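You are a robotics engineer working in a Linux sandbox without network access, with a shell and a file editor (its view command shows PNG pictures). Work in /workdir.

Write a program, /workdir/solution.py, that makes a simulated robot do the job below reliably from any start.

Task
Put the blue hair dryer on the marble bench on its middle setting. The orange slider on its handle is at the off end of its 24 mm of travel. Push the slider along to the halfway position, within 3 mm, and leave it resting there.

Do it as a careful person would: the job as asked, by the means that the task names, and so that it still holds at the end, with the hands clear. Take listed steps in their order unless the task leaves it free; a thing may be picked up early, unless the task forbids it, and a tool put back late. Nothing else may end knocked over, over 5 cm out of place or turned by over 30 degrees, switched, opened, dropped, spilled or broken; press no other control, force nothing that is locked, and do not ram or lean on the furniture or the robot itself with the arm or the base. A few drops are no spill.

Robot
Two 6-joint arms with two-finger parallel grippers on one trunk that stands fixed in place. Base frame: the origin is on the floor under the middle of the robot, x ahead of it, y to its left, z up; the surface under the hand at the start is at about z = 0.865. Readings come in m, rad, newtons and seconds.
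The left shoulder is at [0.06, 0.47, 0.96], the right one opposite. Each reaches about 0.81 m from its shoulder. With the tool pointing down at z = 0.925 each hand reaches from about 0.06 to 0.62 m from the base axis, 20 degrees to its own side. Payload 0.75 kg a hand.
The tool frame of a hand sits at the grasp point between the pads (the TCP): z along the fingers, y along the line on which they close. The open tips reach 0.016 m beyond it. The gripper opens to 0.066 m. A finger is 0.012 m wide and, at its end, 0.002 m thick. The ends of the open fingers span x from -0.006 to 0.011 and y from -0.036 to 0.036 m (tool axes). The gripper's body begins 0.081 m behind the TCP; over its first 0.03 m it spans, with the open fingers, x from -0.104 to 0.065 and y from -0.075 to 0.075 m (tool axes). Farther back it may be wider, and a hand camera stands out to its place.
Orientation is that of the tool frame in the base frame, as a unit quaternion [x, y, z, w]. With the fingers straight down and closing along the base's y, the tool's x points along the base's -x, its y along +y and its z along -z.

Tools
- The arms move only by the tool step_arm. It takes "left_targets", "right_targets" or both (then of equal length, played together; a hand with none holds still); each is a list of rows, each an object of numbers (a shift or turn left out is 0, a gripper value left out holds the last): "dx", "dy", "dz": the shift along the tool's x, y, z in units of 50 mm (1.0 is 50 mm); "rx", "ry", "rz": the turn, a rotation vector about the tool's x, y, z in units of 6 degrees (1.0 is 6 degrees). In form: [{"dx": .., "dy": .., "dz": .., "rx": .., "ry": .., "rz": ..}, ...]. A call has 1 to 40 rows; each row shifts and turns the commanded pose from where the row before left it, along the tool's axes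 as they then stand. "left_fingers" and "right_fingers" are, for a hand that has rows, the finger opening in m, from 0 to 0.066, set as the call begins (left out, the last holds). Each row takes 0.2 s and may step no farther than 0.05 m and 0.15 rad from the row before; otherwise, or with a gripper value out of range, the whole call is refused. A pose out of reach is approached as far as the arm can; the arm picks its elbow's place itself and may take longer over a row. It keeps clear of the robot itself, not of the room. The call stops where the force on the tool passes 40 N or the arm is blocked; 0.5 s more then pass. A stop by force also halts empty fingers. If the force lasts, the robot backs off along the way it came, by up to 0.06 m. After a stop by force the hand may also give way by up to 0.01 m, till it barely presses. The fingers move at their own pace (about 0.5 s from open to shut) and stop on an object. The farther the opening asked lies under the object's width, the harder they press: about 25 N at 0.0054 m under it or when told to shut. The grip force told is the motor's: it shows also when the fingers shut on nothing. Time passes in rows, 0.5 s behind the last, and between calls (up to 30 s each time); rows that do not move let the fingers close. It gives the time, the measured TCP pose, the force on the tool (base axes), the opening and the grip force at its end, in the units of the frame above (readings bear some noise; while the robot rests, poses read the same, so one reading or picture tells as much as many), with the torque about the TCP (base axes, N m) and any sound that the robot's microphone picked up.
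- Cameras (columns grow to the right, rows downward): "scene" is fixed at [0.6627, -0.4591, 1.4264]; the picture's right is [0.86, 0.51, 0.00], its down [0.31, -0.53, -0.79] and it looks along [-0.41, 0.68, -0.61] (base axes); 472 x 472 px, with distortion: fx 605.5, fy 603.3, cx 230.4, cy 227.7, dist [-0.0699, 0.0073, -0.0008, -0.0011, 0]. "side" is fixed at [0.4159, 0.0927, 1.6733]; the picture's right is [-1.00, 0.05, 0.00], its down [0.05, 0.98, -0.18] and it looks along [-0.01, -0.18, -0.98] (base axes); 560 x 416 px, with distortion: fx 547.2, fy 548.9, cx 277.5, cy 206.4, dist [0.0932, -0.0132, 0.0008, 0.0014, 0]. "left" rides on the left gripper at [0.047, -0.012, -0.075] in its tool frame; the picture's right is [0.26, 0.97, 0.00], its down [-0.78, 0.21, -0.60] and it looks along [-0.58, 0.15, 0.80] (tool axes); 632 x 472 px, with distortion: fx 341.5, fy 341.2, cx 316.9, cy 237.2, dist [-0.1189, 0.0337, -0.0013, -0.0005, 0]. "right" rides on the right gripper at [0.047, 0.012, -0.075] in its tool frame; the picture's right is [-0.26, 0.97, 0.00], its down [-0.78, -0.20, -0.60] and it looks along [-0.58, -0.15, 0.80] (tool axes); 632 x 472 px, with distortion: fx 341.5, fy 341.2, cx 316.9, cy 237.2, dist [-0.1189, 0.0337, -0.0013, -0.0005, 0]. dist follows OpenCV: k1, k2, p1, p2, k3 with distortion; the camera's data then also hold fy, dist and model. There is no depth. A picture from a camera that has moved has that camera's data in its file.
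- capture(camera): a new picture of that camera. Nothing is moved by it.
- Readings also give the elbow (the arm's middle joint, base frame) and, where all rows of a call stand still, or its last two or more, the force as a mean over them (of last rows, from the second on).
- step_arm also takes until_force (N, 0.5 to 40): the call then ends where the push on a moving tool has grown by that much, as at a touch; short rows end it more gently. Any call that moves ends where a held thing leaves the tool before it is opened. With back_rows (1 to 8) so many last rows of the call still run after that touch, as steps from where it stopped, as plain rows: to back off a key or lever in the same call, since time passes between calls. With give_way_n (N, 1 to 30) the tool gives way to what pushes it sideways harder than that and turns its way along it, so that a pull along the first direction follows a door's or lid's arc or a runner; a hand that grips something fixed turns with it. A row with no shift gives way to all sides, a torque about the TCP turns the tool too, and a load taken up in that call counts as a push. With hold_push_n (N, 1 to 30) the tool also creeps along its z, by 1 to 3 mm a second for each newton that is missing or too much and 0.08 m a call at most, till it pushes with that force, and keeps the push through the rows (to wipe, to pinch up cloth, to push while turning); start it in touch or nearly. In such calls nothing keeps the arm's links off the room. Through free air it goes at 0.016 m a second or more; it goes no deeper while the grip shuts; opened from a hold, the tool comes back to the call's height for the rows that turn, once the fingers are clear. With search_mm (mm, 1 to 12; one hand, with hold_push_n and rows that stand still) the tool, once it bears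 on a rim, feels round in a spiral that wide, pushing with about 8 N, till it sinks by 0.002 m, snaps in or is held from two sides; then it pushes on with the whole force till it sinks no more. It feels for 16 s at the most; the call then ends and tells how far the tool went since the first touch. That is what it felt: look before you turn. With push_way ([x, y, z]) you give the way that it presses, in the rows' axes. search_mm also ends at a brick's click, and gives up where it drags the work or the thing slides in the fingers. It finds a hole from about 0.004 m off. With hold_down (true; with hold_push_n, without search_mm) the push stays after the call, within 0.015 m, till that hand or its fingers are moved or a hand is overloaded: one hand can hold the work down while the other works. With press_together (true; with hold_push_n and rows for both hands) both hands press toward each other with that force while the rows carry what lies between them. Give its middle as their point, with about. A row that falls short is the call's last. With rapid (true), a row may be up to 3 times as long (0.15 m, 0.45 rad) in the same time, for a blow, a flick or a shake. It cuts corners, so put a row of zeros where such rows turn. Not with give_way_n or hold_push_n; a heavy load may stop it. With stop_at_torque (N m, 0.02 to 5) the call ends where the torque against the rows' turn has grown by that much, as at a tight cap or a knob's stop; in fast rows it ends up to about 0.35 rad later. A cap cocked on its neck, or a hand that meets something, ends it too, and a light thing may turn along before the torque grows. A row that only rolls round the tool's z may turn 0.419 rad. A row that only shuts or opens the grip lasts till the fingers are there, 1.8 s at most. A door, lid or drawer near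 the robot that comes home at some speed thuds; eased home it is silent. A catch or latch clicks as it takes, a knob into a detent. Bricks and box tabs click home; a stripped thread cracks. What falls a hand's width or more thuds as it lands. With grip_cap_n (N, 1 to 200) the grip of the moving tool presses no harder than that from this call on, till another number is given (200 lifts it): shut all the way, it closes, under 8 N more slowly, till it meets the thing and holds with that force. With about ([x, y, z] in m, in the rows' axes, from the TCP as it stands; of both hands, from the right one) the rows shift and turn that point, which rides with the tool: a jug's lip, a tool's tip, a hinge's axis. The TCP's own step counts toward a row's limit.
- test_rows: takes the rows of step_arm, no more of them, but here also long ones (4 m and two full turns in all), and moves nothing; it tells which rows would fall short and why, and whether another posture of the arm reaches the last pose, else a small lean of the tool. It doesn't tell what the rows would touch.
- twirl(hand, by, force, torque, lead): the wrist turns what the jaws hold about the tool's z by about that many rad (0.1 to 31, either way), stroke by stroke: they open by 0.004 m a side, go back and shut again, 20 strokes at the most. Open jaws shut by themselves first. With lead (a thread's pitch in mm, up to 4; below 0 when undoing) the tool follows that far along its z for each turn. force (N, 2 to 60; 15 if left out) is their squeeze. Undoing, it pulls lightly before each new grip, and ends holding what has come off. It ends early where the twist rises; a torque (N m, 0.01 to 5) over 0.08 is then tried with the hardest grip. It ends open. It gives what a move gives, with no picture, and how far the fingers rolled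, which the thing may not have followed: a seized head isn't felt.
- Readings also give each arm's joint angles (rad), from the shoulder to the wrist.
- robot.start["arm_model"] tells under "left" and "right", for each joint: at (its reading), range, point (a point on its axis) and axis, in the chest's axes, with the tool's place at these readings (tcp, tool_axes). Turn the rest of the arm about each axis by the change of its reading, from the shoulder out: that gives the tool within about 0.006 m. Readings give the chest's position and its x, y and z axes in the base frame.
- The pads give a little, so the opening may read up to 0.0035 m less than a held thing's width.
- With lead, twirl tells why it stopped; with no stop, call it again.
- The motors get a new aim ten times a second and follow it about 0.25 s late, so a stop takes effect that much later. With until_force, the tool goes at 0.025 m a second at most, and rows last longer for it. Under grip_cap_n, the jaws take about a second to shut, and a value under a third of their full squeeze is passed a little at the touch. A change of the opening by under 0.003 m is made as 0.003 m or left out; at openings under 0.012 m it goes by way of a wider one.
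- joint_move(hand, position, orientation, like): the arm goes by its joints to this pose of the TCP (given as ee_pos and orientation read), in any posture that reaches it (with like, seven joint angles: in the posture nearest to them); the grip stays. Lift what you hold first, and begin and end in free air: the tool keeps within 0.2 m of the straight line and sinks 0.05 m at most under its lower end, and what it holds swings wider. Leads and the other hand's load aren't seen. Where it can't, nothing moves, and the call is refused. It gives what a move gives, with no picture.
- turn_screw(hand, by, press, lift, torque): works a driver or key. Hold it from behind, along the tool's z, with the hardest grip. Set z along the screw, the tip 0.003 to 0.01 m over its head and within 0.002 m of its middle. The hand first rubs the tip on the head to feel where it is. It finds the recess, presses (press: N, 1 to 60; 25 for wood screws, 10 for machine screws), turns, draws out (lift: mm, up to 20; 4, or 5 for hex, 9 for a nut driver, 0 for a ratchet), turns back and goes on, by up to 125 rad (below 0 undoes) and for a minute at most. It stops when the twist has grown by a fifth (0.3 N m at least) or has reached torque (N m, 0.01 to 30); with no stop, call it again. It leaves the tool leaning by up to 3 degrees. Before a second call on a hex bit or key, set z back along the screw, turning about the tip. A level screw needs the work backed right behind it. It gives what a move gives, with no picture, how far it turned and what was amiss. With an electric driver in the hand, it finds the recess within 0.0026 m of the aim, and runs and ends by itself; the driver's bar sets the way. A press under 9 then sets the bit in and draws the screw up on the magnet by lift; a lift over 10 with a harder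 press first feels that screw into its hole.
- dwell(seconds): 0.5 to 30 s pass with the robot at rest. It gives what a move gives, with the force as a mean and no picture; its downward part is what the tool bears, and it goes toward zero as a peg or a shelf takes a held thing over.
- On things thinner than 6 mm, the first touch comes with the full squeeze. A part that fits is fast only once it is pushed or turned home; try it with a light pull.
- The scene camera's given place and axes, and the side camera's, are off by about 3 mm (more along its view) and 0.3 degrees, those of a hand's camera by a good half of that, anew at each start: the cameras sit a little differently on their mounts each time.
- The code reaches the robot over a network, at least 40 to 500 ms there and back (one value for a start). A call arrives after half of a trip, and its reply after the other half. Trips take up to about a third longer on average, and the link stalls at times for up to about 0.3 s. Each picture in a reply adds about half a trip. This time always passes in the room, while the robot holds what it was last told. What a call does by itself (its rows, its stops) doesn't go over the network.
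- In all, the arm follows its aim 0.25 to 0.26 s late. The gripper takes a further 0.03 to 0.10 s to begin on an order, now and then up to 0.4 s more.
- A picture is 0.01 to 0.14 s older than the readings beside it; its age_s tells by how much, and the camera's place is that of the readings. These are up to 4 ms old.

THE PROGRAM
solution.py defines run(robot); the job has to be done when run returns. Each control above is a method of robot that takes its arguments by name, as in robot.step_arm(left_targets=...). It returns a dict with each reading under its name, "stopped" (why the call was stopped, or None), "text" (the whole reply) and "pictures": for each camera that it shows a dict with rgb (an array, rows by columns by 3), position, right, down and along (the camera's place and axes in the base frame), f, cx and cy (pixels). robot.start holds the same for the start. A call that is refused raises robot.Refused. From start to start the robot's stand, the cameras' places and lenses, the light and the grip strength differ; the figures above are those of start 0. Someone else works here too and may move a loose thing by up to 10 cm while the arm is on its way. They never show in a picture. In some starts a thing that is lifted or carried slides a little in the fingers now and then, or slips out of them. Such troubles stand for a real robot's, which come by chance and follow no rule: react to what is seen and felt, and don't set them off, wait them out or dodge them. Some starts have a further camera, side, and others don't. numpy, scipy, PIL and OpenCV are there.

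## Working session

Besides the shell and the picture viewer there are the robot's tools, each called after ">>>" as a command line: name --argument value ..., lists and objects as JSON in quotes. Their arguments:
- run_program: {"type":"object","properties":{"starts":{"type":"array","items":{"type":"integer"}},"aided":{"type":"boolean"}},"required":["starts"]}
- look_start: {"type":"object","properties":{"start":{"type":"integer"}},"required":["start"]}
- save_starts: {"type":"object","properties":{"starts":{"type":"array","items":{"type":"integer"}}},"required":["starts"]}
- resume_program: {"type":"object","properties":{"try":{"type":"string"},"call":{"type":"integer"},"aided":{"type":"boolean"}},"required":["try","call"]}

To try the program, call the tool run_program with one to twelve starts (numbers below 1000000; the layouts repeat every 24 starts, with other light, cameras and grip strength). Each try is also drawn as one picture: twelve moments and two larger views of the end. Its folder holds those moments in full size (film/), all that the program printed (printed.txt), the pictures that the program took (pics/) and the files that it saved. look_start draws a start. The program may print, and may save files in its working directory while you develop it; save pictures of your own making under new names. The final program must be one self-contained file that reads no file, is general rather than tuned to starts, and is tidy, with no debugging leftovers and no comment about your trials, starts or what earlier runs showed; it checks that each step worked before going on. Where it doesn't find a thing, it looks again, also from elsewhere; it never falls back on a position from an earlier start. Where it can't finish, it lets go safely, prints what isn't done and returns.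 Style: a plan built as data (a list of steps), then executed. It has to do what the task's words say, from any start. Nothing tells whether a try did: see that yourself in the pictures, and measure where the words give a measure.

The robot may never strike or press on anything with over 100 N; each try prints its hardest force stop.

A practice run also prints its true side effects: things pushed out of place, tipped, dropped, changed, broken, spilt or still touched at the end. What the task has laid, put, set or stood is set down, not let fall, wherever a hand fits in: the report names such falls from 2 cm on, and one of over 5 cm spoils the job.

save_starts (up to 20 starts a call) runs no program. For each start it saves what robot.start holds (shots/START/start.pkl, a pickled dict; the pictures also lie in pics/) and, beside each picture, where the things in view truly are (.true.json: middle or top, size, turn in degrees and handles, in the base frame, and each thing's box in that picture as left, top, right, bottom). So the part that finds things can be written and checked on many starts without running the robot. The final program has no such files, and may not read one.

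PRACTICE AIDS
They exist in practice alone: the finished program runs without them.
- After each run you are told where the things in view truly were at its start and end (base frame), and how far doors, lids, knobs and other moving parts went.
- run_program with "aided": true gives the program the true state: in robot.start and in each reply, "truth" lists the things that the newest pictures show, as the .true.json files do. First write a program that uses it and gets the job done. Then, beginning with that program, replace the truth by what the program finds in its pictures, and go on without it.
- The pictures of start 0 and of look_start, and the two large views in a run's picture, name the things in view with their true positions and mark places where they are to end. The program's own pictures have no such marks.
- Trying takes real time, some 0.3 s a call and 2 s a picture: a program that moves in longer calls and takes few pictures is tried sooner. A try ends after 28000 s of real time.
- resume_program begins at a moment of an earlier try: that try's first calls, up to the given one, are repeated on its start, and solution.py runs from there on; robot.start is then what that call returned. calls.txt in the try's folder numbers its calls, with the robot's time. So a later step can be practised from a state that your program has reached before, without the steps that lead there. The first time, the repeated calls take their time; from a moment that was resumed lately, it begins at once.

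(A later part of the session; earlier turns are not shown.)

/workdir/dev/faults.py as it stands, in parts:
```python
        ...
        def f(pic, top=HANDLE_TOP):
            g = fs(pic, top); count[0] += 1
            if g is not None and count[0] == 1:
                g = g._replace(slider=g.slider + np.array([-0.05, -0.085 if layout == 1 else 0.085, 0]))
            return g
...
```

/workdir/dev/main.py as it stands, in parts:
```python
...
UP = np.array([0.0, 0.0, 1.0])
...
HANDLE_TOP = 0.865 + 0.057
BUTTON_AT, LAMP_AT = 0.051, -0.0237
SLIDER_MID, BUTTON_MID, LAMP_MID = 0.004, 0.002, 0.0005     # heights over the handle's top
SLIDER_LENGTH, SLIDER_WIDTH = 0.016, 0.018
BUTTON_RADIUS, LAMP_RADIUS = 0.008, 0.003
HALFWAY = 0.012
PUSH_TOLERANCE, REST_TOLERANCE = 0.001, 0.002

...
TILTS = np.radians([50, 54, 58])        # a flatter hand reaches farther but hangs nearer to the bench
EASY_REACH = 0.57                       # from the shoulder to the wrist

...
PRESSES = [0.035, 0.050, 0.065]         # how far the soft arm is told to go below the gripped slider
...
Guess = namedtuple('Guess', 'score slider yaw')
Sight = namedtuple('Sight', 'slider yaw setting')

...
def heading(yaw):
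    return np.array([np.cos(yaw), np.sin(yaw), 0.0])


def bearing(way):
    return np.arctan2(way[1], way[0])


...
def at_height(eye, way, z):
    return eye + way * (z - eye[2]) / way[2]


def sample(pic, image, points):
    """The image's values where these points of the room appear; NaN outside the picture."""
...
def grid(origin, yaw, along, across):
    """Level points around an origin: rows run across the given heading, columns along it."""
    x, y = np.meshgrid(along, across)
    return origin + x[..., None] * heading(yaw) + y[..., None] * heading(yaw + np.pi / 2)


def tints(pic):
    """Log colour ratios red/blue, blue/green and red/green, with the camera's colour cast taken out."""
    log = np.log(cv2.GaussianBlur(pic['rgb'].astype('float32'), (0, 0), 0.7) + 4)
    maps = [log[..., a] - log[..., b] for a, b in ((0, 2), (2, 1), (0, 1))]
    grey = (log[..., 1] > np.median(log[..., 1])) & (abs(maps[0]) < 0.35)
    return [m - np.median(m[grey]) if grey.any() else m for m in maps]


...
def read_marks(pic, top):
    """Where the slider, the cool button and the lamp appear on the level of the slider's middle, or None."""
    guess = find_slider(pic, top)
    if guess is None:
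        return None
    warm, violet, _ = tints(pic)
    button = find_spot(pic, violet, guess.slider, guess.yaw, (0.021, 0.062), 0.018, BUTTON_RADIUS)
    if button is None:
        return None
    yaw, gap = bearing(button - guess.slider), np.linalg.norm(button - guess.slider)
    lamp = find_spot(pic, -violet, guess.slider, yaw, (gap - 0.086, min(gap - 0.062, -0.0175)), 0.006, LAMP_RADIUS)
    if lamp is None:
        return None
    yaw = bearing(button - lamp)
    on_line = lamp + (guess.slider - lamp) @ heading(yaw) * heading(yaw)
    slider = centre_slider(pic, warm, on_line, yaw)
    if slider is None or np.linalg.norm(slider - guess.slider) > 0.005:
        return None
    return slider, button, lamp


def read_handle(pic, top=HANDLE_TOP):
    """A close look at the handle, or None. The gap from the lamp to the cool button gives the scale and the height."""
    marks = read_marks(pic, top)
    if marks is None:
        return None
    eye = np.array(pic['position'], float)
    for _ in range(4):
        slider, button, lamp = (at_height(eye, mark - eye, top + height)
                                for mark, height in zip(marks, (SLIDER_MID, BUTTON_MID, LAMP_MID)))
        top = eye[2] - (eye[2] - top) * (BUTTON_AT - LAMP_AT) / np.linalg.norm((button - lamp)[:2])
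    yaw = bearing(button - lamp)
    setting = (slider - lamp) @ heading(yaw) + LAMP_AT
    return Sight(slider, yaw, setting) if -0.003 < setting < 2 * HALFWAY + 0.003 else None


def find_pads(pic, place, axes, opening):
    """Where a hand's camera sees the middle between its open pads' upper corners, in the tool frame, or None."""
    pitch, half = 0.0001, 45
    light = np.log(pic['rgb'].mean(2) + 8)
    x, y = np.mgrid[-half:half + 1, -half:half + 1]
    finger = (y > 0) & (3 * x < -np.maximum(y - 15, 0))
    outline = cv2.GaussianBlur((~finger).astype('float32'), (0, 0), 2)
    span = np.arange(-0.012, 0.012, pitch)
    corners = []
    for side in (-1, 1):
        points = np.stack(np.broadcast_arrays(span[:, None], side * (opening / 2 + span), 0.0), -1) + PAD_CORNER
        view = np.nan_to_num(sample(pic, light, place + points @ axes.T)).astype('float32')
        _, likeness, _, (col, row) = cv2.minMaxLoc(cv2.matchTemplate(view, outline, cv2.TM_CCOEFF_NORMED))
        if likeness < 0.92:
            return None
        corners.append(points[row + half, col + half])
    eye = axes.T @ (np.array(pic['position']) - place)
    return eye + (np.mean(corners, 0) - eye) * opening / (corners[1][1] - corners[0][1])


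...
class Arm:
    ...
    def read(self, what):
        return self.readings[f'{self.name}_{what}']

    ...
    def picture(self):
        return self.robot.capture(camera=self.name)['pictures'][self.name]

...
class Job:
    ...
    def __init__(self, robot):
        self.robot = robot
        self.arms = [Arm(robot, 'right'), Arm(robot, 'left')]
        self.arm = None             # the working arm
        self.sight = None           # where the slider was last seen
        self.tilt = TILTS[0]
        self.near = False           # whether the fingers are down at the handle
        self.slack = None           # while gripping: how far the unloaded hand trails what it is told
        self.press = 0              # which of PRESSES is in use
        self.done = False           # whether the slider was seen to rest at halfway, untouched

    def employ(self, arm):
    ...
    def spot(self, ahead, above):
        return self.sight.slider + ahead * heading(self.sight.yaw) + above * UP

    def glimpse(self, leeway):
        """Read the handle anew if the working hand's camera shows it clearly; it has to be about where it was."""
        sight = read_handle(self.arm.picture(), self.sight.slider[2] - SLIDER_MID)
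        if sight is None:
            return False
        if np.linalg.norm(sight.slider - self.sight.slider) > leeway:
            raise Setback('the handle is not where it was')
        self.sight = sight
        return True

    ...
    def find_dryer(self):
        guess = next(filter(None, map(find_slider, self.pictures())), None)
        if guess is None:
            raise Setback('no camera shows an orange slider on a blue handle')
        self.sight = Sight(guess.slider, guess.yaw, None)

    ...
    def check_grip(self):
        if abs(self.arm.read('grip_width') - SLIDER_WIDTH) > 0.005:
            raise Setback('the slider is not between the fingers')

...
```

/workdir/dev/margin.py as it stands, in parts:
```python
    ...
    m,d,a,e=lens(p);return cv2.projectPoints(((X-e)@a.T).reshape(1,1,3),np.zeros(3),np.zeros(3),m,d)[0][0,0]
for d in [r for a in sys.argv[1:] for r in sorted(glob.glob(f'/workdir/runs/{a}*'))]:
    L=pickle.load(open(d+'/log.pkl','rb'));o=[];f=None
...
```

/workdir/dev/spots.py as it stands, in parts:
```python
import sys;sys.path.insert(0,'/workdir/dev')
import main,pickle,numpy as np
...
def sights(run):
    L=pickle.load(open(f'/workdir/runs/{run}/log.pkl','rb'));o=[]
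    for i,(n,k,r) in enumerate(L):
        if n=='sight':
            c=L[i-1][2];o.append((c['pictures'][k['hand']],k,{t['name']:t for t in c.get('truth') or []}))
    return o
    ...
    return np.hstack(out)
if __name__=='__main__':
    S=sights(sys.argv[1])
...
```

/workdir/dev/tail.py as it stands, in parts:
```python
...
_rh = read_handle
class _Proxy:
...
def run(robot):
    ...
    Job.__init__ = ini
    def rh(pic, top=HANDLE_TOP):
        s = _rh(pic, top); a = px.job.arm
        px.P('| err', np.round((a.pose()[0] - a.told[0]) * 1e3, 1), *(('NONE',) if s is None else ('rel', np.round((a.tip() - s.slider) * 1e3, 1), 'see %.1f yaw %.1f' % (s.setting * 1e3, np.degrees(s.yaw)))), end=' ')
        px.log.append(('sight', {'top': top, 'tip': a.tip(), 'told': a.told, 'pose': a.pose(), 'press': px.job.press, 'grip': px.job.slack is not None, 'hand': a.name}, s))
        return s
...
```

View /workdir/z.png

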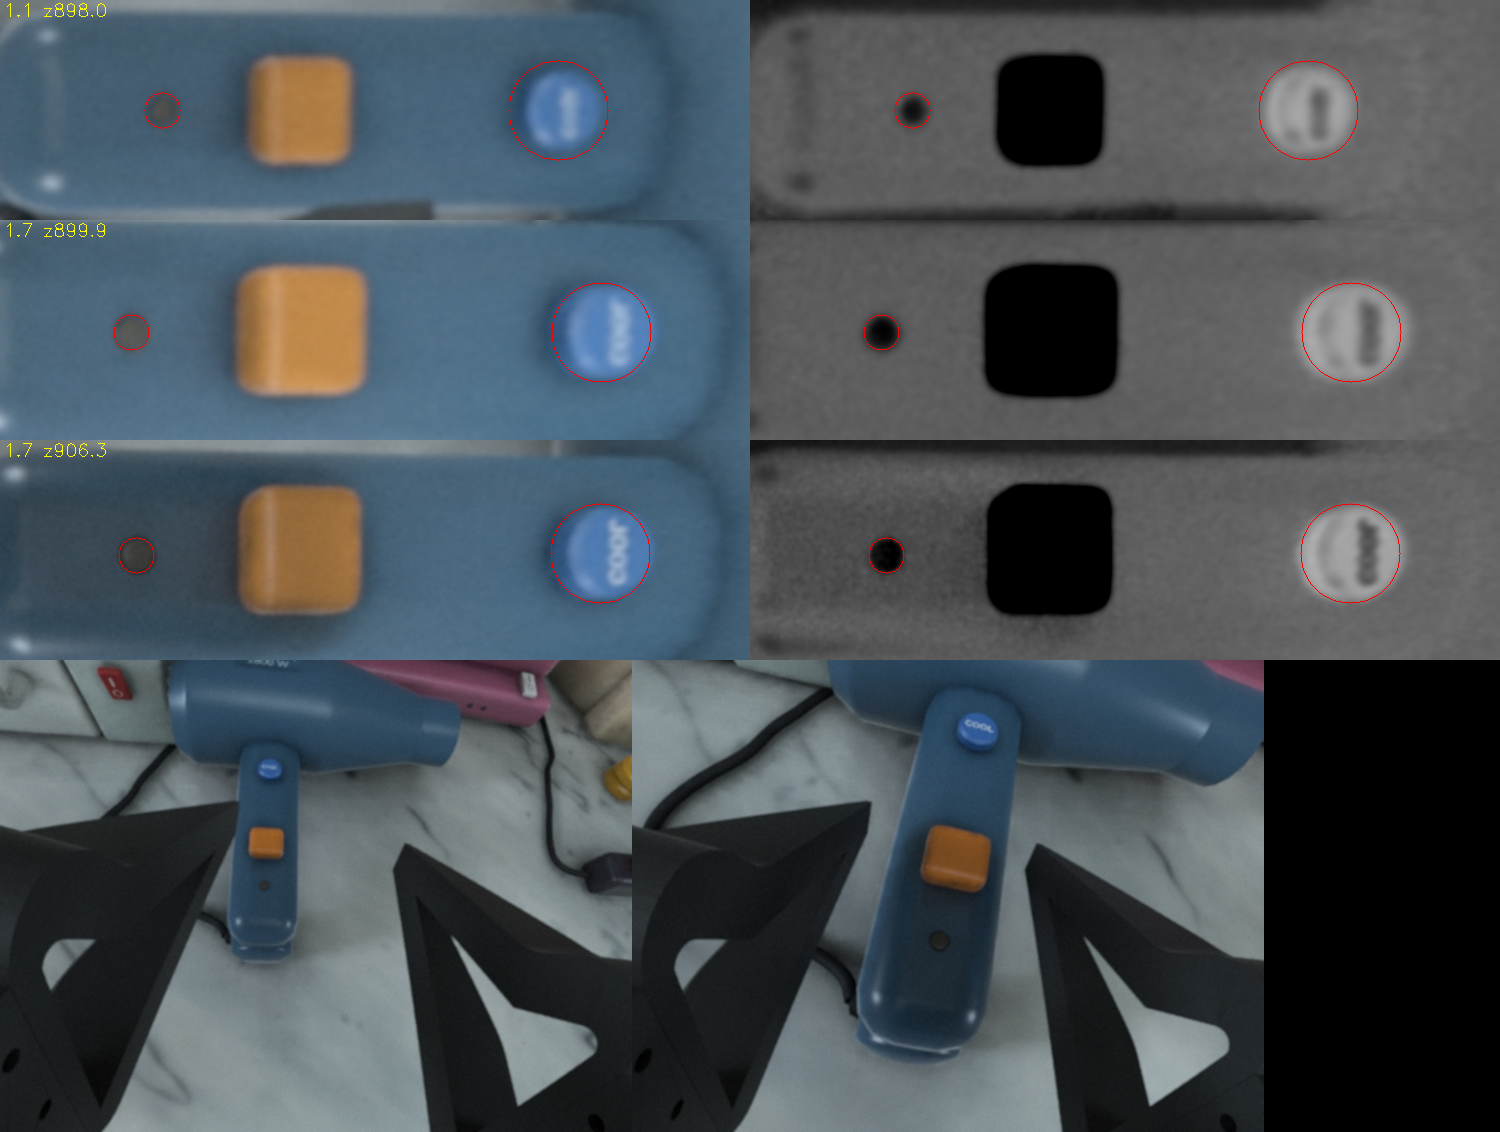

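```bash
cd /workdir; python - <<'EOF'
import sys;sys.path.insert(0,'dev')
from spots import *
S=sights('014_start22')
p,k,T=S[0]
for n,t in T.items(): print(n,{a:b for a,b in t.items() if a!='name'})
print(p.keys())
EOF
ls dev; ls runs/014_start22/pics | grep -c true
```

```text
hair dryer switch {'centre': [0.523, 0.025, 0.926], 'handles': [[0.523, 0.025, 0.928]], 'moves': 'slides', 'axis': [1.0, 0.0, 0.0], 'now': 0.0, 'shut_open': [0.0, 0.024]}
hair dryer cool button {'centre': [0.574, 0.025, 0.924], 'handles': [[0.574, 0.025, 0.926]], 'moves': 'slides', 'axis': [0.0, 0.0, -1.0], 'now': -0.0, 'shut_open': [0.0, 0.003]}
hair dryer {'centre': [0.573, -0.01, 0.907], 'size': [0.2, 0.218, 0.084], 'yaw': -90.0, 'tilt': 0, 'foot_top_z': [0.865, 0.949]}
hot towel cabinet switch {'centre': [0.628, 0.125, 0.93], 'handles': [[0.625, 0.125, 0.93]], 'moves': 'turns', 'axis': [0.0, 1.0, 0.0], 'pivot': [0.631, 0.125, 0.93], 'now': -0.0, 'shut_open': [0.0, 18.0]}
hair dryer cord {'centre': [0.758, 0.031, 0.888], 'corners': [[0.976, -0.063, 0.903], [0.523, 0.152, 0.868], [0.48, 0.048, 0.879], [0.978, -0.074, 0.952]], 'top_z': 1.038}
heated roller {'centre': [0.772, -0.172, 0.939], 'size': [0.032, 0.03, 0.06], 'yaw': 150.0, 'tilt': 0, 'foot_top_z': [0.909, 0.969]}
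hair straightener switch {'centre': [0.539, -0.287, 0.903], 'handles': [[0.54, -0.287, 0.906]], 'moves': 'turns', 'axis': [0.0, 1.0, 0.0], 'pivot': [0.54, -0.287, 0.9], 'now': -0.0, 'shut_open': [0.0, 18.0]}
hot towel cabinet door {'centre': [0.64, 0.289, 0.974], 'handles': [[0.604, 0.185, 0.975]], 'moves': 'turns', 'axis': [0.0, 0.0, -1.0], 'pivot': [0.634, 0.423, 0.865], 'now': 0.0, 'shut_open': [0.0, 105.0]}
heated roller set switch {'centre': [0.719, -0.212, 0.909], 'handles': [[0.72, -0.212, 0.912]], 'moves': 'turns', 'axis': [0.0, 1.0, 0.0], 'pivot': [0.72, -0.212, 0.906], 'now': -0.0, 'shut_open': [0.0, 18.0]}
hair straightener {'centre': [0.54, -0.395, 0.882], 'size': [0.27, 0.032, 0.034], 'yaw': -90.0, 'tilt': 0, 'foot_top_z': [0.865, 0.899]}
heated roller set lid {'centre': [0.799, -0.13, 0.983], 'handles': [[0.727, -0.13, 0.983]], 'moves': 'turns', 'axis': [0.0, 1.0, 0.0], 'pivot': [0.865, -0.13, 0.978], 'now': -0.0, 'shut_open': [0.0, 98.0]}
hair straightener jaw {'centre': [0.54, -0.445, 0.905], 'handles': [[0.54, -0.44, 0.911]], 'moves': 'turns', 'axis': [1.0, 0.0, 0.0], 'pivot': [0.54, -0.362, 0.883], 'now': -0.0, 'shut_open': [0.0, 10.0]}
hot towel cabinet {'centre': [0.761, 0.26, 0.97], 'size': [0.33, 0.258, 0.21], 'yaw': -90.0, 'tilt': 0, 'foot_top_z': [0.865, 1.075]}
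dict_keys(['position', 'right', 'down', 'along', 'f', 'cx', 'cy', 'fy', 'dist', 'model', 'age_s', 'rgb'])
calib.py
dbg.py
e1.py
e2.py
e3.py
e4.py
e5.py
e6.py
faults.py
kin.py
lib.py
main.py
main_v1.py
margin.py
mont.py
mount.py
reach.py
reads.pkl
see.py
spots.py
stiff.py
sum.py
tail.py
tcal.py
tfind.py
told.py
tread.py
tsee.py
0
```

```bash
cd /workdir; cat > dev/edges.py <<'EOF'
import sys;sys.path.insert(0,'/workdir/dev')
from spots import *
import glob
from multiprocessing import Pool
from scipy import stats
def pitched(pic,yaw,d):
    R=Rotation.from_rotvec(d*heading(yaw+np.pi/2)).as_matrix()
    return dict(pic,**{k:R@np.array(pic[k]) for k in('right','down','along')})
def edges(pic,s):
    warm=tints(pic)[0]
    along=np.arange(-0.034,0.040,0.001); across=np.arange(0.013,0.027,0.0001)
    o=s.slider-s.setting*heading(s.yaw)-(SLIDER_MID+0.006)*UP
    E=[]
    for side in(-1,1):
        v=sample(pic,warm,grid(o,s.yaw,along,side*across))
        v=np.nan_to_num(v)
        lvl=(np.median(v[:20],0)+np.median(v[-20:],0))/2
        e=across[0]+(v<lvl).sum(0)*0.0001
        E.append(e)
    return along,np.array(E),o
def vp(pic,s):
    along,E,o=edges(pic,s)
    fit=[stats.siegelslopes(e,along) for e in E]
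    res=[np.median(abs(e-f[0]*along-f[1])) for e,f in zip(E,fit)]
    slope=fit[0][0]+fit[1][0];w=fit[0][1]+fit[1][1]
    h=pic['position'][2]-o[2]; x=(o-np.array(pic['position']))@heading(s.yaw)
    k=slope/w
    return np.arctan(k*h/(1-k*x)),w,max(res)
def one(run):
    cv2.setNumThreads(1);o=[]
    for i,(p,k,T) in enumerate(sights(run)):
        if k['grip'] or i>5:break
        s=read_handle(p,k['top'])
        if s is None:continue
        d,w,res=vp(p,s)
        s2=read_handle(pitched(p,s.yaw,d),k['top'])
        w2=vp(pitched(p,s.yaw,d),s2) if s2 else (np.nan,)*3
        o.append((np.degrees(d),res*1e3,s.setting*1e3,s.slider[2]*1e3,w*1e3,s2.setting*1e3 if s2 else np.nan,s2.slider[2]*1e3 if s2 else np.nan,w2[1]*1e3,np.degrees(w2[0])))
    return run,np.array(o)
if __name__=='__main__':
    np.set_printoptions(precision=1,suppress=True,linewidth=220,floatmode='fixed')
    runs=[r.split('/')[-1] for a in sys.argv[1:] for r in sorted(glob.glob(f'/workdir/runs/{a}*'))]
    R=Pool(4).map(one,runs);pickle.dump(R,open('/workdir/dev/edges.pkl','wb'))
    for run,o in R:
        print('%-12s'%run,'pitch',o[:,0],'res %.2f'%o[:,1].max(),'| set %.1f z %.0f w %.1f -> set %.1f z %.0f w %.1f left %.1f'%tuple(np.nanmedian(o[:,2:],0)))
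EOF
python dev/edges.py 010 011 012 014
```

```text
010_start11  pitch [-0.2 -0.5 -0.4 -0.9 -0.2] res 0.11 | set 0.4 z 923 w 36.0 -> set 0.4 z 924 w 35.8 left 0.0
010_start2   pitch [ 0.0 -0.6 -0.6 -0.8 -0.4] res 0.10 | set 0.4 z 920 w 36.8 -> set 0.3 z 922 w 36.5 left 0.0
010_start3   pitch [3.3 2.7 2.5 2.1 3.0 2.7] res 0.10 | set -0.8 z 939 w 34.9 -> set -0.1 z 933 w 35.9 left 0.4
010_start4   pitch [-0.7  0.0  0.0 -0.6 -1.0] res 0.10 | set 0.2 z 919 w 36.7 -> set 0.1 z 920 w 36.7 left 0.0
010_start5   pitch [0.4 0.8 0.6 0.4 0.5] res 0.10 | set -0.1 z 931 w 36.1 -> set 0.0 z 930 w 36.3 left -0.3
010_start6   pitch [ 2.8 -0.8 -0.6 -1.0 -1.1] res 0.24 | set 0.3 z 923 w 36.3 -> set 0.1 z 925 w 36.0 left 0.1
010_start7   pitch [-0.0  0.0  0.0  0.0  0.0] res 0.10 | set -0.1 z 933 w 35.9 -> set -0.1 z 933 w 35.9 left 0.0
010_start8   pitch [-0.6 -0.1 -0.3 -0.7 -1.2] res 0.10 | set 0.2 z 924 w 36.3 -> set 0.1 z 926 w 36.1 left 0.0
011_start100 pitch [-0.7  0.0 -0.6  0.0 -0.6] res 0.10 | set 0.4 z 924 w 36.5 -> set 0.2 z 925 w 36.3 left 0.0
011_start101 pitch [0.6 0.7 0.9 0.8 0.7] res 0.10 | set 0.0 z 934 w 35.7 -> set 0.2 z 932 w 36.2 left 0.2
011_start102 pitch [-1.4 -0.2 -1.1 -1.8 -2.2 -2.2] res 0.12 | set 0.2 z 921 w 36.5 -> set -0.2 z 925 w 35.9 left 0.2
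011_start103 pitch [ 0.9  0.0  0.0 -0.0  0.1] res 0.10 | set -0.1 z 932 w 35.7 -> set -0.1 z 931 w 35.7 left 0.0
011_start104 pitch [ 0.0  0.0  0.0 -0.4 -1.7] res 0.16 | set 0.3 z 924 w 36.5 -> set 0.3 z 924 w 36.5 left 0.0
011_start105 pitch [-1.2 -1.1 -1.5 -2.1 -1.5] res 0.11 | set 0.5 z 920 w 36.8 -> set 0.2 z 923 w 36.2 left 0.0
011_start106 pitch [-1.8 -0.7 -1.0 -0.4  0.4 -0.9] res 0.13 | set 0.2 z 923 w 36.3 -> set 0.2 z 925 w 36.1 left -0.0
011_start107 pitch [ 0.0 -1.0 -1.1 -1.2 -1.1] res 0.10 | set 0.5 z 923 w 36.6 -> set 0.3 z 925 w 36.0 left -0.1
011_start108 pitch [0.8 0.8 0.4 0.3 0.0] res 0.10 | set -0.1 z 930 w 36.0 -> set -0.0 z 929 w 36.2 left 0.1
011_start109 pitch [-1.5 -1.2 -1.3 -0.9 -0.7] res 0.10 | set 0.6 z 923 w 36.7 -> set 0.3 z 926 w 36.2 left 0.0
012_start12  pitch [ 0.9  0.9  1.0  0.0 -0.1] res 0.11 | set -0.1 z 936 w 36.0 -> set 0.0 z 934 w 36.4 left 0.0
012_start13  pitch [ 1.2 -1.9 -0.9 -0.2  0.2  1.4] res 0.23 | set 0.5 z 922 w 36.6 -> set 0.6 z 923 w 36.4 left 0.1
012_start14  pitch [1.7 1.4 1.5 1.7 1.1] res 0.10 | set -0.4 z 934 w 35.2 -> set -0.0 z 930 w 35.8 left 0.1
014_start15  pitch [-0.8  0.0 -0.6 -0.8 -1.1 -1.2] res 0.10 | set 0.3 z 925 w 36.7 -> set 0.2 z 927 w 36.4 left 0.0
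014_start17  pitch [ 0.0  0.0 -0.6 -0.9 -0.9 -0.8] res 0.13 | set 0.5 z 923 w 36.8 -> set 0.3 z 925 w 36.4 left 0.0
014_start18  pitch [2.4 2.4 3.0 2.1 1.9 1.8] res 0.10 | set -0.9 z 938 w 35.2 -> set -0.4 z 932 w 36.0 left 0.3
014_start19  pitch [-0.8 -1.4 -1.6 -0.9  1.0  1.3] res 0.10 | set 0.4 z 918 w 36.0 -> set 0.2 z 921 w 35.8 left -0.0
014_start20  pitch [ 0.4  0.0  0.8  0.5  0.7 -0.0] res 0.10 | set -0.1 z 926 w 36.1 -> set 0.0 z 925 w 36.4 left 0.0
014_start21  pitch [ 0.0  0.0  0.0  0.0 -0.4 -1.1] res 0.10 | set 0.1 z 929 w 36.4 -> set 0.1 z 930 w 36.4 left 0.0
014_start22  pitch [-6.5 -5.4 -4.2 -3.3 -4.1 -3.9] res 0.17 | set 1.6 z 902 w 38.4 -> set 0.5 z 913 w 36.2 left -0.3
014_start23  pitch [-1.0 -1.5 -1.2 -0.7 -0.7  0.7] res 0.10 | set 0.6 z 918 w 36.5 -> set 0.4 z 921 w 36.0 left -0.0
```

```bash
cd /workdir; cat > dev/hat.py <<'EOF'
import sys;sys.path.insert(0,'/workdir/dev')
from spots import *
import glob
from multiprocessing import Pool
from scipy import stats,optimize
from edges import pitched
def edges(pic,warm,s,x0=-0.034,x1=0.04):
    along=np.arange(x0,x1,0.001); across=np.arange(0.012,0.026,0.0001)
    o=s.slider-s.setting*heading(s.yaw)-(SLIDER_MID+0.006)*UP
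    E=[]
    for side in(-1,1):
        v=np.nan_to_num(sample(pic,warm,grid(o,s.yaw,along,side*across)))
        a,b=np.median(v[:25],0),np.median(v[-25:],0)
        t=(v-a)/np.maximum(b-a,.05)
        E.append(across[0]+np.clip((0.5-t)*5+.5,0,1).sum(0)*0.0001)
    return along,np.array(E)
def solve(pic,marks,top,yaw,d):
    eye=np.array(pic['position'],float);R=Rotation.from_rotvec(d*heading(yaw+np.pi/2)).as_matrix()
    for _ in range(5):
        slider,button,lamp=(at_height(eye,R@(m-eye),top+h) for m,h in zip(marks,(SLIDER_MID,BUTTON_MID,LAMP_MID)))
        top=eye[2]-(eye[2]-top)*(BUTTON_AT-LAMP_AT)/np.linalg.norm((button-lamp)[:2])
    yaw=bearing(button-lamp)
    return Sight(slider,yaw,(slider-lamp)@heading(yaw)+LAMP_AT)
def one(run):
    cv2.setNumThreads(1);o=[]
    for i,(p,k,T) in enumerate(sights(run)):
        if k['grip'] or i>6:break
        m=read_marks(p,k['top'])
        if m is None:continue
        warm=tints(p)[0];yaw=bearing(m[1]-m[2]);D=np.radians([-6,-3,0,3]);V=[]
        for d in D:
            s=solve(p,m,k['top'],yaw,d);al,E=edges(pitched(p,yaw,d),warm,s)
            w=E.sum(0);f=stats.siegelslopes(w,al)
            V.append((s.setting*1e3,np.median(w)*1e3,f[0]*1e3,np.linalg.norm(s.slider-p['position'])*1e3))
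        V=np.array(V);z=lambda v,t:np.degrees((t-np.polyfit(D,v,1)[1])/np.polyfit(D,v,1)[0])
        o.append((z(V[:,0],0.15),z(V[:,1],36.15),z(V[:,2],0),np.polyfit(np.degrees(D),V[:,3],1)[0],np.polyfit(np.degrees(D),V[:,0],1)[0],np.polyfit(np.degrees(D),V[:,1],1)[0]))
    return run,np.array(o)
if __name__=='__main__':
    np.set_printoptions(precision=1,suppress=True,linewidth=220,floatmode='fixed')
    runs=[r.split('/')[-1] for a in sys.argv[1:] for r in sorted(glob.glob(f'/workdir/runs/{a}*'))]
    R=Pool(4).map(one,runs);pickle.dump(R,open('/workdir/dev/hat.pkl','wb'))
    for run,o in R: print('%-12s'%run,'zero',o[-4:,0],'width',o[-4:,1],'slope',o[-4:,2])
    np.set_printoptions(precision=2)
    for name,M in(('last',np.array([o[-1] for r,o in R])),('median',np.array([np.median(o,0) for r,o in R]))):
        a,b,c=[np.var(M[:,i]-M[:,j]) for i,j in((0,1),(0,2),(1,2))]
        print(name,'mean',M.mean(0),'sd zero/width/slope',np.sqrt(np.abs([(a+b-c)/2,(a+c-b)/2,(b+c-a)/2])))
EOF
python dev/hat.py 010 011 012 014
```

```text
010_start11  zero [-1.3 -1.5 -0.8 -0.5] width [0.1 0.4 0.7 1.3] slope [-0.9 -0.4 -0.5 -0.2]
010_start2   zero [-1.5 -1.1 -0.7 -0.5] width [-1.3 -0.9 -0.7 -0.8] slope [-1.1 -1.0 -0.9 -0.5]
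010_start3   zero [3.9 3.7 4.1 3.9] width [3.6 3.8 3.5 3.8] slope [1.8 3.5 2.9 2.9]
010_start4   zero [-0.6 -0.5 -0.2 -0.0] width [-1.0 -1.1 -0.5 -0.8] slope [-0.7 -1.0 -1.2 -1.2]
010_start5   zero [0.9 0.6 1.1 1.2] width [0.1 0.8 0.7 0.7] slope [0.4 0.2 0.4 0.2]
010_start6   zero [-0.5 -0.6 -0.3 -0.0] width [-0.2 -0.3  0.5  0.3] slope [-1.1 -0.5 -1.4 -1.7]
010_start7   zero [0.9 1.0 1.3 1.6] width [1.2 1.1 1.4 1.3] slope [ 0.4  0.2 -0.2 -0.6]
010_start8   zero [-0.4 -0.8 -0.3  0.3] width [-0.5  0.2  0.1  0.4] slope [-0.2 -0.6 -0.8 -1.4]
011_start100 zero [-0.9 -0.8 -0.6 -0.1] width [-0.4 -0.7 -0.5 -0.3] slope [-0.7 -0.7  0.5 -0.1]
011_start101 zero [0.7 0.1 0.5 0.8] width [0.5 1.0 1.3 1.3] slope [1.0 0.8 0.6 0.7]
011_start102 zero [-0.2 -0.2  0.0  0.0] width [-0.7  0.1 -0.1 -0.0] slope [-0.9 -1.4 -3.2 -1.7]
011_start103 zero [1.1 1.2 1.7 2.2] width [1.5 1.0 1.1 1.6] slope [-0.1 -0.5 -0.1  0.4]
011_start104 zero [-0.6 -0.2 -1.0 -0.1] width [-0.4 -0.4  0.0 -0.4] slope [-0.5 -0.5 -0.9 -2.8]
011_start105 zero [-1.7 -1.5 -1.2 -0.8] width [-1.3 -1.4 -1.4 -1.0] slope [-1.3 -1.2 -1.2 -1.2]
011_start106 zero [-0.2 -0.0 -0.1 -0.8] width [ 0.3  0.6 -1.5 -0.1] slope [-0.1  0.4 -1.0 -1.1]
011_start107 zero [-1.7 -1.6 -1.2 -0.8] width [-0.9 -0.4 -0.1  0.3] slope [-1.2 -1.6 -1.5 -1.4]
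011_start108 zero [0.9 0.9 1.2 1.4] width [0.8 0.6 0.5 1.1] slope [ 0.6  0.6  0.4 -1.4]
011_start109 zero [-2.2 -1.6 -1.5 -0.9] width [-1.4 -1.0 -0.5 -0.3] slope [-1.2 -1.2 -0.8 -0.4]
012_start12  zero [1.1 1.1 0.5 1.3] width [0.4 0.5 0.6 0.7] slope [1.0 0.7 0.6 0.0]
012_start13  zero [-1.8 -1.3 -1.6 -0.9] width [-0.8 -0.3 -0.2  0.6] slope [-0.8  0.1  0.5  0.9]
012_start14  zero [1.7 2.0 2.2 2.5] width [2.5 2.7 3.2 3.1] slope [1.1 1.7 1.5 1.6]
014_start15  zero [-0.7 -0.5 -0.4 -0.1] width [-0.9 -1.0 -0.2 -0.3] slope [-0.5 -1.1 -1.0 -1.9]
014_start17  zero [-1.6 -1.3 -1.2 -0.3] width [-1.3 -0.8 -0.9 -0.7] slope [-0.6 -0.5 -0.5 -0.6]
014_start18  zero [4.4 4.3 4.9 4.7] width [2.6 2.8 2.5 2.5] slope [2.3 2.0 1.1 1.3]
014_start19  zero [-1.4 -1.1 -0.9 -0.4] width [0.6 1.1 1.3 2.0] slope [-1.4 -1.1  0.9  1.0]
014_start20  zero [1.1 1.0 1.5 1.3] width [0.7 0.9 0.8 0.9] slope [ 0.1  0.7 -1.0 -0.7]
014_start21  zero [0.2 0.7 0.6 0.7] width [-0.3 -0.3  0.7  0.6] slope [-0.2 -1.0 -0.2 -0.5]
014_start22  zero [-5.7 -5.0 -5.1 -5.4] width [-4.7 -4.2 -4.6 -6.3] slope [-2.7 -4.2 -4.0 -8.9]
014_start23  zero [-1.9 -2.1 -1.6 -1.0] width [-0.6 -0.3  0.3  0.9] slope [-1.2  0.6 -0.0  2.8]
last mean [ 0.32  0.42 -0.57  1.34  0.29  0.38] sd zero/width/slope [1.07 0.50 1.10]
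median mean [-0.07  0.07 -0.37  1.76  0.27  0.42] sd zero/width/slope [0.66 0.41 0.47]
```

```bash
cd /workdir; cp dev/main.py dev/main_v2.py; python - <<'EOF'
p='dev/main.py'; s=open(p).read()
def rep(a,b):
    global s
    assert s.count(a)==1,a
    s=s.replace(a,b)
rep("""BUTTON_RADIUS, LAMP_RADIUS = 0.008, 0.003
""","""BUTTON_RADIUS, LAMP_RADIUS = 0.008, 0.003
HANDLE_WIDTH, EDGE_DEPTH = 0.0362, 0.006                    # between its blue edges, so far under its top
""")
rep("""Sight = namedtuple('Sight', 'slider yaw setting')""","""Sight = namedtuple('Sight', 'slider yaw setting pitch')""")
a=s.index("def read_handle("); b=s.index("def find_pads(")
s=s[:a]+'''def place_marks(eye, ways):
    """(slider, heading, setting) of the level handle whose marks lie on these rays, the right distance apart."""
    top = HANDLE_TOP
    for _ in range(5):
        slider, button, lamp = (at_height(eye, way, top + height)
                                for way, height in zip(ways, (SLIDER_MID, BUTTON_MID, LAMP_MID)))
        top = eye[2] - (eye[2] - top) * (BUTTON_AT - LAMP_AT) / np.linalg.norm((button - lamp)[:2])
    yaw = bearing(button - lamp)
    return slider, yaw, (slider - lamp) @ heading(yaw) + LAMP_AT


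def measure_width(pic, warm, origin, yaw):
    """The width of the handle around the slider's off place, or None where its edges are not in clear view."""
    along, across = np.arange(-0.034, 0.04, 0.001), np.arange(0.012, 0.026, 0.0001)
    widths = 2 * across[0]
    for side in (-1, 1):
        view = np.nan_to_num(sample(pic, warm, grid(origin - (SLIDER_MID + EDGE_DEPTH) * UP, yaw, along, side * across)))
        inside, outside = np.median(view[:25], axis=0), np.median(view[-25:], axis=0)
        blue = (view < (inside + outside) / 2).sum(0) * 0.0001
        widths = widths + np.where(outside - inside > 0.15, blue, -1)
    width = np.median(widths)
    clear = np.mean(abs(widths - width) < 0.001) > 0.7 and abs(width / HANDLE_WIDTH - 1) < 0.15
    return width if clear else None


def read_handle(pic, last, level):
    """A close look at the handle, which was last seen so; or None.

    The camera truly points higher or lower than it reads. That pitch stretches the ruler along the handle against
    the lengths across it; to level the camera, it is chosen so that the handle gets its true width.
    """
    marks = read_marks(pic, last.slider[2] - SLIDER_MID)
    if marks is None:
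        return None
    eye, warm = np.array(pic['position'], float), tints(pic)[0]
    across = heading(bearing(marks[1] - marks[2]) + np.pi / 2)
    pitch = last.pitch
    for _ in range(4):
        turn = Rotation.from_rotvec(pitch * across)
        slider, yaw, setting = place_marks(eye, turn.apply(marks - eye))
        levelled = dict(pic, **{axis: turn.apply(pic[axis]) for axis in ('right', 'down', 'along')})
        width = measure_width(levelled, warm, slider - setting * heading(yaw), yaw) if level else None
        if width is None:
            break
        pitch += (1 - width / HANDLE_WIDTH) / STRETCH_PER_PITCH
    if not -0.003 < setting < 2 * HALFWAY + 0.003:
        return None
    return Sight(eye + turn.inv().apply(slider - eye), yaw, setting, pitch)


'''+s[b:]
rep("    return slider, button, lamp\n","    return np.array([slider, button, lamp])\n")
rep("""EASY_REACH = 0.57 ""","""STRETCH_PER_PITCH = 0.7                 # how much wider the handle seems for each radian of the camera's pitch
EASY_REACH = 0.57 """)
rep("sight = read_handle(self.arm.picture(), self.sight.slider[2] - SLIDER_MID)","sight = read_handle(self.arm.picture(), self.sight, level=self.slack is None)")
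rep("Sight(guess.slider, guess.yaw, None)","Sight(guess.slider, guess.yaw, None, 0.0)")
rep("""        self.press = 0              # which of PRESSES is in use
""","""        self.press = 0              # which of PRESSES is in use
        self.trim = 0.0             # how much higher to aim, learnt from grips that missed
""")
rep("ahead * heading(self.sight.yaw) + above * UP","ahead * heading(self.sight.yaw) + (above + self.trim) * UP")
rep('''        if abs(self.arm.read('grip_width') - SLIDER_WIDTH) > 0.005:
''','''        """Too low, the fingers catch the wider handle; too high, they shut on nothing."""
        excess = self.arm.read('grip_width') - SLIDER_WIDTH
        if abs(excess) > 0.005:
            self.trim += 0.003 * np.sign(excess)
''')
open(p,'w').write(s)
p='dev/tail.py'; s=open(p).read()
rep("""    def rh(pic, top=HANDLE_TOP):
        s = _rh(pic, top); a = px.job.arm""","""    def rh(pic, last, level):
        s = _rh(pic, last, level); a = px.job.arm; top = last.slider[2] - SLIDER_MID""")
rep("'see %.1f yaw %.1f' % (s.setting * 1e3, np.degrees(s.yaw))","'see %.1f yaw %.1f pitch %.1f' % (s.setting * 1e3, np.degrees(s.yaw), np.degrees(s.pitch))")
open(p,'w').write(s)
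EOF
cat > dev/tread2.py <<'EOF'
import sys;sys.path.insert(0,'/workdir/dev')
from spots import *
import glob,time
from multiprocessing import Pool
def one(run):
    cv2.setNumThreads(1)
    o=[];last=Sight(np.array([0,0,.926]),0,None,0.)
    for i,(p,k,T) in enumerate(sights(run)):
        s=read_handle(p,last,not k['grip'])
        now=T.get('hair dryer switch',{}).get('now')
        if s is None:o.append('None');continue
        fresh=s.pitch!=last.pitch;last=s
        if k['grip']: o.append('' if now is None else 'g%.1f'%((s.setting-now)*1e3))
        else: o.append('[%.1f%s %.1f]'%(np.degrees(s.pitch),'' if fresh else '*',(s.setting-(now if now is not None else 0.012*(s.setting>.006)))*1e3))
    return run,o
if __name__=='__main__':
    runs=[r.split('/')[-1] for a in sys.argv[1:] for r in sorted(glob.glob(f'/workdir/runs/{a}*'))]
    for run,o in Pool(4).map(one,runs):
        g=[float(x[1:]) for x in o if x.startswith('g')];o=[x for x in o if x and not x.startswith('g')]
        print('%-12s'%run,*o[:7],'..',o[-1],'grip %.1f..%.1f'%(min(g),max(g)) if g else '')
EOF
python dev/tread2.py 010 011 012 014
```

```text
010_start11  [-0.5 0.3] [0.2 0.6] [0.7 0.8] [0.9 0.7] [1.6 0.8] [-1.8 -0.2] .. [-1.8 -0.2] grip 0.8..1.0
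010_start2   [-2.3 -0.1] [-1.4 0.2] [-1.1 0.3] [-1.1* 0.1] [-0.7 0.1] [-3.6 -0.8] .. [-3.6 -0.8] grip 0.2..0.5
010_start3   [3.4 0.2] [3.6 0.2] [4.3 0.4] [4.3* 0.2] [5.0 0.5] [5.0* 0.4] [5.0* 0.4] .. [0.9 -0.7] grip 0.3..0.5
010_start4   [-2.5 -0.3] [-1.1 0.0] [-1.1* 0.0] [-1.1* -0.1] [-1.1* -0.2] [-5.4 -1.1] .. [-5.4 -1.1] grip -0.3..-0.1
010_start5   [-0.7 -0.3] [0.0 -0.1] [0.5 0.1] [0.5* 0.0] [0.2 -0.1] [-3.4 -1.2] .. [-3.4 -1.2] grip -0.2..0.0
010_start6   [-1.1 -0.0] [-0.2 0.3] [-0.2* 0.2] [0.0 0.2] [0.0* 0.2] [-4.5 -0.8] .. [-4.5 -0.8] grip 0.1..0.2
010_start7   [0.2 -0.0] [0.9 0.1] [0.9* 0.1] [1.1 0.1] [1.1 -0.0] [-2.9 -1.0] .. [-2.9 -1.0] grip -0.1..0.1
010_start8   [-1.6 -0.1] [-0.7 0.1] [0.0 0.4] [-0.2 0.2] [0.0 0.2] [-4.3 -1.0] .. [-4.3 -1.0] grip 0.1..0.3
011_start100 [-1.4 -0.1] [-0.7 0.2] [-0.7* 0.2] [-0.2 0.3] [-0.2* 0.1] [-4.5 -1.0] .. [-4.5 -1.0] 
011_start101 [-0.2 -0.0] [0.5 0.2] [0.9 0.4] [1.1 0.3] [1.1* 0.3] [-2.3 -0.8] .. [-2.3 -0.8] 
011_start102 [-1.6 -0.1] [-0.5 0.2] [-0.7 0.1] [-0.5 0.1] [-0.5* -0.0] [-0.5* 0.1] [-5.2 -1.1] .. [-5.2 -1.1] 
011_start103 [1.1 0.2] [1.4 0.2] [1.4 0.3] [1.8 0.2] [2.3 0.1] [-1.4 -0.5] .. [-1.4 -0.5] 
011_start104 [-1.4 -0.0] [-0.7 0.1] [-0.7* 0.1] [-0.2 0.3] [-0.5 0.0] [-4.5 -1.0] .. [-4.5 -1.0] 
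011_start105 [-2.5 -0.0] [-1.6 0.2] [-1.4 0.3] [-1.4* 0.1] [-1.1 0.1] [-5.4 -0.9] .. [-5.4 -0.9] 
011_start106 [-1.6 -0.1] [-0.5 0.3] [0.0 0.5] [0.5 0.3] [0.7 0.4] [-1.6 -0.1] [-0.5 0.2] .. [-2.9 -0.5] 
011_start107 [-2.0 0.1] [-1.1 0.3] [-0.9 0.4] [-0.7 0.4] [-0.2 0.3] [-4.5 -0.7] .. [-4.5 -0.7] 
011_start108 [0.0 -0.1] [0.7 0.1] [0.7* 0.1] [0.7* 0.0] [0.9 0.0] [-3.2 -0.9] .. [-3.2 -0.9] 
011_start109 [-2.3 -0.0] [-1.4 0.4] [-1.1 0.3] [-0.7 0.4] [-0.7* 0.2] [-3.8 -0.9] .. [-3.8 -0.9] 
012_start12  [-0.5 -0.2] [0.2 0.0] [0.2* -0.0] [0.7 0.1] [0.5 -0.1] [-3.4 -1.0] .. [-3.4 -1.0] grip -0.3..-0.1
012_start13  [0.0* 0.3] [-2.0 0.1] [-1.1 0.4] [-0.7 0.4] [-0.2 0.6] [0.5 0.5] [-2.7 -0.4] .. [-2.7 -0.4] grip 0.6..0.7
012_start14  [1.8 0.2] [2.7 0.4] [2.9 0.4] [3.6 0.5] [3.6* 0.5] [1.8 0.1] [2.9 0.4] .. [1.1 -0.1] grip 0.4..1.0
014_start15  [-2.0 -0.1] [-1.1 0.1] [-1.1* 0.1] [-1.4 -0.0] [-0.7 0.2] [-0.7* 0.0] [-3.2 -0.5] .. [-3.2 -0.5] grip -0.1..0.0
014_start17  [-1.8 -0.1] [-2.0 0.0] [-1.4 0.2] [-0.7 0.4] [-0.9 0.3] [-0.7 0.1] [-2.7 -0.3] .. [-2.7 -0.3] grip -0.3..0.4
014_start18  [1.8 -0.3] [2.7 -0.3] [2.7* -0.2] [2.9 -0.2] [2.9* -0.4] [2.9* -0.3] [2.5 -0.4] .. [2.5 -0.4] grip -0.7..-0.2
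014_start19  [-0.2 0.2] [0.0 0.4] [0.5 0.6] [0.7 0.7] [1.6 0.8] [2.5 1.0] [-0.2 0.2] .. [-0.2 0.2] grip 1.1..1.2
014_start20  [-0.9 -0.3] [-0.7 -0.3] [0.0 -0.0] [0.5 0.0] [0.7 0.1] [0.5 -0.1] [0.5 -0.0] .. [-1.4 -0.5] grip -0.7..-0.1
014_start21  [-1.1 -0.1] [-0.5 0.1] [-0.5* 0.0] [-0.7 -0.1] [0.5 0.2] [0.5* 0.1] [-2.0 -0.4] .. [-2.0 -0.4] grip 0.0..0.2
014_start22  [-5.9 0.0] [-5.4 0.3] [-5.0 0.5] [-4.3 0.6] [-4.3 0.4] [-3.8 0.5] [-6.1 0.0] .. [-3.8* 0.2] 
014_start23  [-1.4 0.2] [-1.4 0.3] [-0.9 0.4] [-0.2 0.8] [0.2 0.7] [0.9 0.7] [-1.8 0.1] .. [-1.8 0.1] grip 0.9..1.0
```

```bash
cd /workdir; cat > dev/hat2.py <<'EOF'
import sys;sys.path.insert(0,'/workdir/dev')
from spots import *
import glob
from multiprocessing import Pool
from scipy import stats
from edges import pitched
from hat import solve,edges
def gw(pic,img,o,yaw,half,hw):
    ac=np.arange(-half,half,0.00005)
    pr=np.nanmean(sample(pic,img,grid(o,yaw,np.linspace(-hw,hw,21),ac)),1)
    g=np.gradient(ndimage.gaussian_filter1d(pr,4));n=len(ac)//2
    def c(g,a):
        w=np.clip(g-0.5*g.max(),0,None);return (w*a).sum()/w.sum()
    return c(-g[n:],ac[n:])-c(g[:n],ac[:n])
def one(run):
    cv2.setNumThreads(1);o=[]
    S=sights(run);idx=[i for i,(p,k,T) in enumerate(S) if not k['grip']]
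    for i in idx[:7]+[len(S)-1]:
        p,k,T=S[i]
        m=read_marks(p,k['top'])
        if m is None:continue
        warm=tints(p)[0];yaw=bearing(m[1]-m[2]);D=np.radians([-6,-3,0,3]);V=[]
        rgb=p['rgb'].astype(float);lin=(rgb/255)**2.2
        for d in D:
            s=solve(p,m,k['top'],yaw,d);s=Sight(*s[:3],0) if len(s)==3 else s;q=pitched(p,yaw,d);al,E=edges(q,warm,s)
            w=E.sum(0);f=stats.siegelslopes(w,al)
            V.append((s.setting*1e3,np.median(w)*1e3,f[0]*1e3,gw(q,rgb[...,0]-rgb[...,2],s.slider+.002*UP,yaw,.014,.003)*1e3,gw(q,lin[...,0]-lin[...,2],s.slider+.002*UP,yaw,.014,.003)*1e3,gw(q,warm,s.slider+.002*UP,yaw,.014,.003)*1e3,s.slider[2]*1e3,(p['position'][2]-s.slider[2])*1e3))
        V=np.array(V);o.append(np.polyfit(np.degrees(D),V,1))
    return run,np.array(o)
if __name__=='__main__':
    runs=[r.split('/')[-1] for a in sys.argv[1:] for r in sorted(glob.glob(f'/workdir/runs/{a}*'))]
    pickle.dump(Pool(4).map(one,runs),open('/workdir/dev/hat2.pkl','wb'))
EOF
sed -i 's/    return Sight(slider,yaw,(slider-lamp)@heading(yaw)+LAMP_AT)/    return Sight(slider,yaw,(slider-lamp)@heading(yaw)+LAMP_AT,0)/' dev/hat.py
python dev/hat2.py 010 011 012 014 013_start15 013_start16; cat > dev/hat3.py <<'EOF'
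import pickle,numpy as np
np.set_printoptions(precision=2,suppress=True,linewidth=220,floatmode='fixed')
R=[(r,o) for r,o in pickle.load(open('/workdir/dev/hat2.pkl','rb')) if r!='013_start15']
names='zero hwidth slope sw_gamma sw_lin sw_log z'.split()
def views(r,o):
    k=1 if r[:3]>='013' and r!='013_start16' or r=='012_start13' else 0
    return o[[k,k+1,k+2,k+3,k+4,-1]]
A=np.array([views(r,o) for r,o in R])   # run, view, (slope,icpt), feature
print('means by view (hover, g1, g2, g3, grip, final):');print(np.median(A[:,:,1],0));print('slopes');print(np.median(A[:,:,0],0))
P=-(A[:,:,1,:7]-np.median(A[:,:,1,:7],0))/np.median(A[:,:,0,:7],0)
M=np.median(P[:,1:5],1);M[:,6]/=1.5
print(names)
for (r,o),m in zip(R,M):print('%-13s'%r,m)
for i,n in enumerate(names):
    others=np.median(np.delete(M,[i] if i not in(3,4,5) else [3,4,5],1),1);print(n,'sd vs others %.2f'%np.std(M[:,i]-others),'max %.1f'%abs(M[:,i]-others).max(),'within %.2f'%np.mean(np.std(P[:,1:5,i],1)))
EOF
python dev/hat3.py
```

```text
means by view (hover, g1, g2, g3, grip, final):
[[  0.19  36.51  -1.03  18.36  17.96  18.90 923.48 156.05]
 [  0.30  36.25  -2.62  18.31  18.00  18.69 923.96 126.47]
 [  0.30  36.28  -2.55  18.39  18.16  18.70 923.71 107.57]
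 [  0.23  36.04  -0.97  18.29  18.25  18.26 924.01  99.10]
 [  0.16  35.93  -2.54  18.25  18.27  18.10 924.13  95.04]
 [ 11.86  36.86 -14.50  18.35  17.96  18.91 923.77 161.58]]
slopes
[[ 0.21  0.40 -3.88  0.23  0.22  0.24 -3.31  3.31]
 [ 0.25  0.42 -4.69  0.25  0.25  0.26 -2.99  2.99]
 [ 0.27  0.46 -5.14  0.26  0.25  0.26 -2.47  2.47]
 [ 0.29  0.42 -5.53  0.24  0.24  0.24 -2.10  2.10]
 [ 0.29  0.38 -5.74  0.22  0.22  0.22 -1.85  1.85]
 [ 0.21  0.21 -3.91  0.11  0.11  0.11 -1.84  1.84]]
['zero', 'hwidth', 'slope', 'sw_gamma', 'sw_lin', 'sw_log', 'z']
010_start11   [-0.63  0.64 -0.05 -0.22  0.11 -0.75 -0.25]
010_start2    [-0.55 -1.07 -0.47 -0.71 -0.64 -1.03 -1.07]
010_start3    [3.88 3.24 3.02 3.51 3.48 3.08 4.38]
010_start4    [ 0.02 -0.77 -0.53  0.01 -0.34 -0.00 -1.43]
010_start5    [1.32 0.36 0.70 1.26 0.98 1.09 2.19]
010_start6    [-0.01  0.01 -0.85  0.02 -0.12 -0.07 -0.10]
010_start7    [1.55 1.17 0.35 1.38 1.39 1.12 2.78]
010_start8    [ 0.13 -0.19 -0.48  0.62  0.38  0.68  0.11]
011_start100  [-0.27 -0.68  0.08 -0.20 -0.39 -0.48  0.05]
011_start101  [0.83 1.03 1.28 1.64 1.49 1.46 2.87]
011_start102  [ 0.05 -0.30 -0.78 -0.28 -0.54  0.03 -0.59]
011_start103  [1.80 1.18 0.24 1.20 1.29 1.15 2.29]
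011_start104  [-0.02 -0.22 -0.37 -0.15 -0.28 -0.10  0.01]
011_start105  [-0.89 -1.47 -0.70 -0.91 -1.09 -0.85 -1.09]
011_start106  [-0.23  0.05 -0.15 -0.14 -0.09 -0.14 -0.04]
011_start107  [-1.04 -0.36 -1.14 -0.26 -0.29 -0.39 -0.33]
011_start108  [1.44 0.66 0.85 1.40 1.03 1.22 1.86]
011_start109  [-1.12 -0.77 -0.65 -0.40 -0.47 -0.59 -0.05]
012_start12   [1.51 0.55 0.97 0.67 0.48 0.92 3.58]
012_start13   [-1.07 -0.22  0.66 -0.63  1.14 -0.38 -0.61]
012_start14   [2.41 2.58 1.79 2.35 2.62 1.73 2.77]
014_start15   [-0.07 -0.62 -0.70 -0.46 -0.48 -0.60  0.32]
014_start17   [-1.00 -1.36 -0.07 -0.55 -0.87 -0.44 -0.07]
014_start18   [4.47 2.34 2.21 2.55 2.85 1.87 3.59]
014_start19   [-0.56  1.15  0.18  0.16  0.70 -0.66 -1.45]
014_start20   [1.52 0.45 0.73 1.27 1.18 1.14 0.51]
014_start21   [ 0.84 -0.02 -0.05  0.54  0.67  0.33  1.68]
014_start22   [-5.29 -5.23 -3.85 -4.97 -4.69 -5.34 -5.61]
014_start23   [-1.42 -0.03  0.54 -0.43 -0.16 -0.43 -1.43]
013_start16   [-0.64 -0.07 -0.30 -0.46 -0.62 -0.56 -1.91]
zero sd vs others 0.60 max 2.0 within 0.19
hwidth sd vs others 0.49 max 1.3 within 0.27
slope sd vs others 0.62 max 1.4 within 0.51
sw_gamma sd vs others 0.30 max 0.7 within 0.20
sw_lin sd vs others 0.42 max 1.6 within 0.31
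sw_log sd vs others 0.40 max 1.1 within 0.49
z sd vs others 0.96 max 2.8 within 0.24
```

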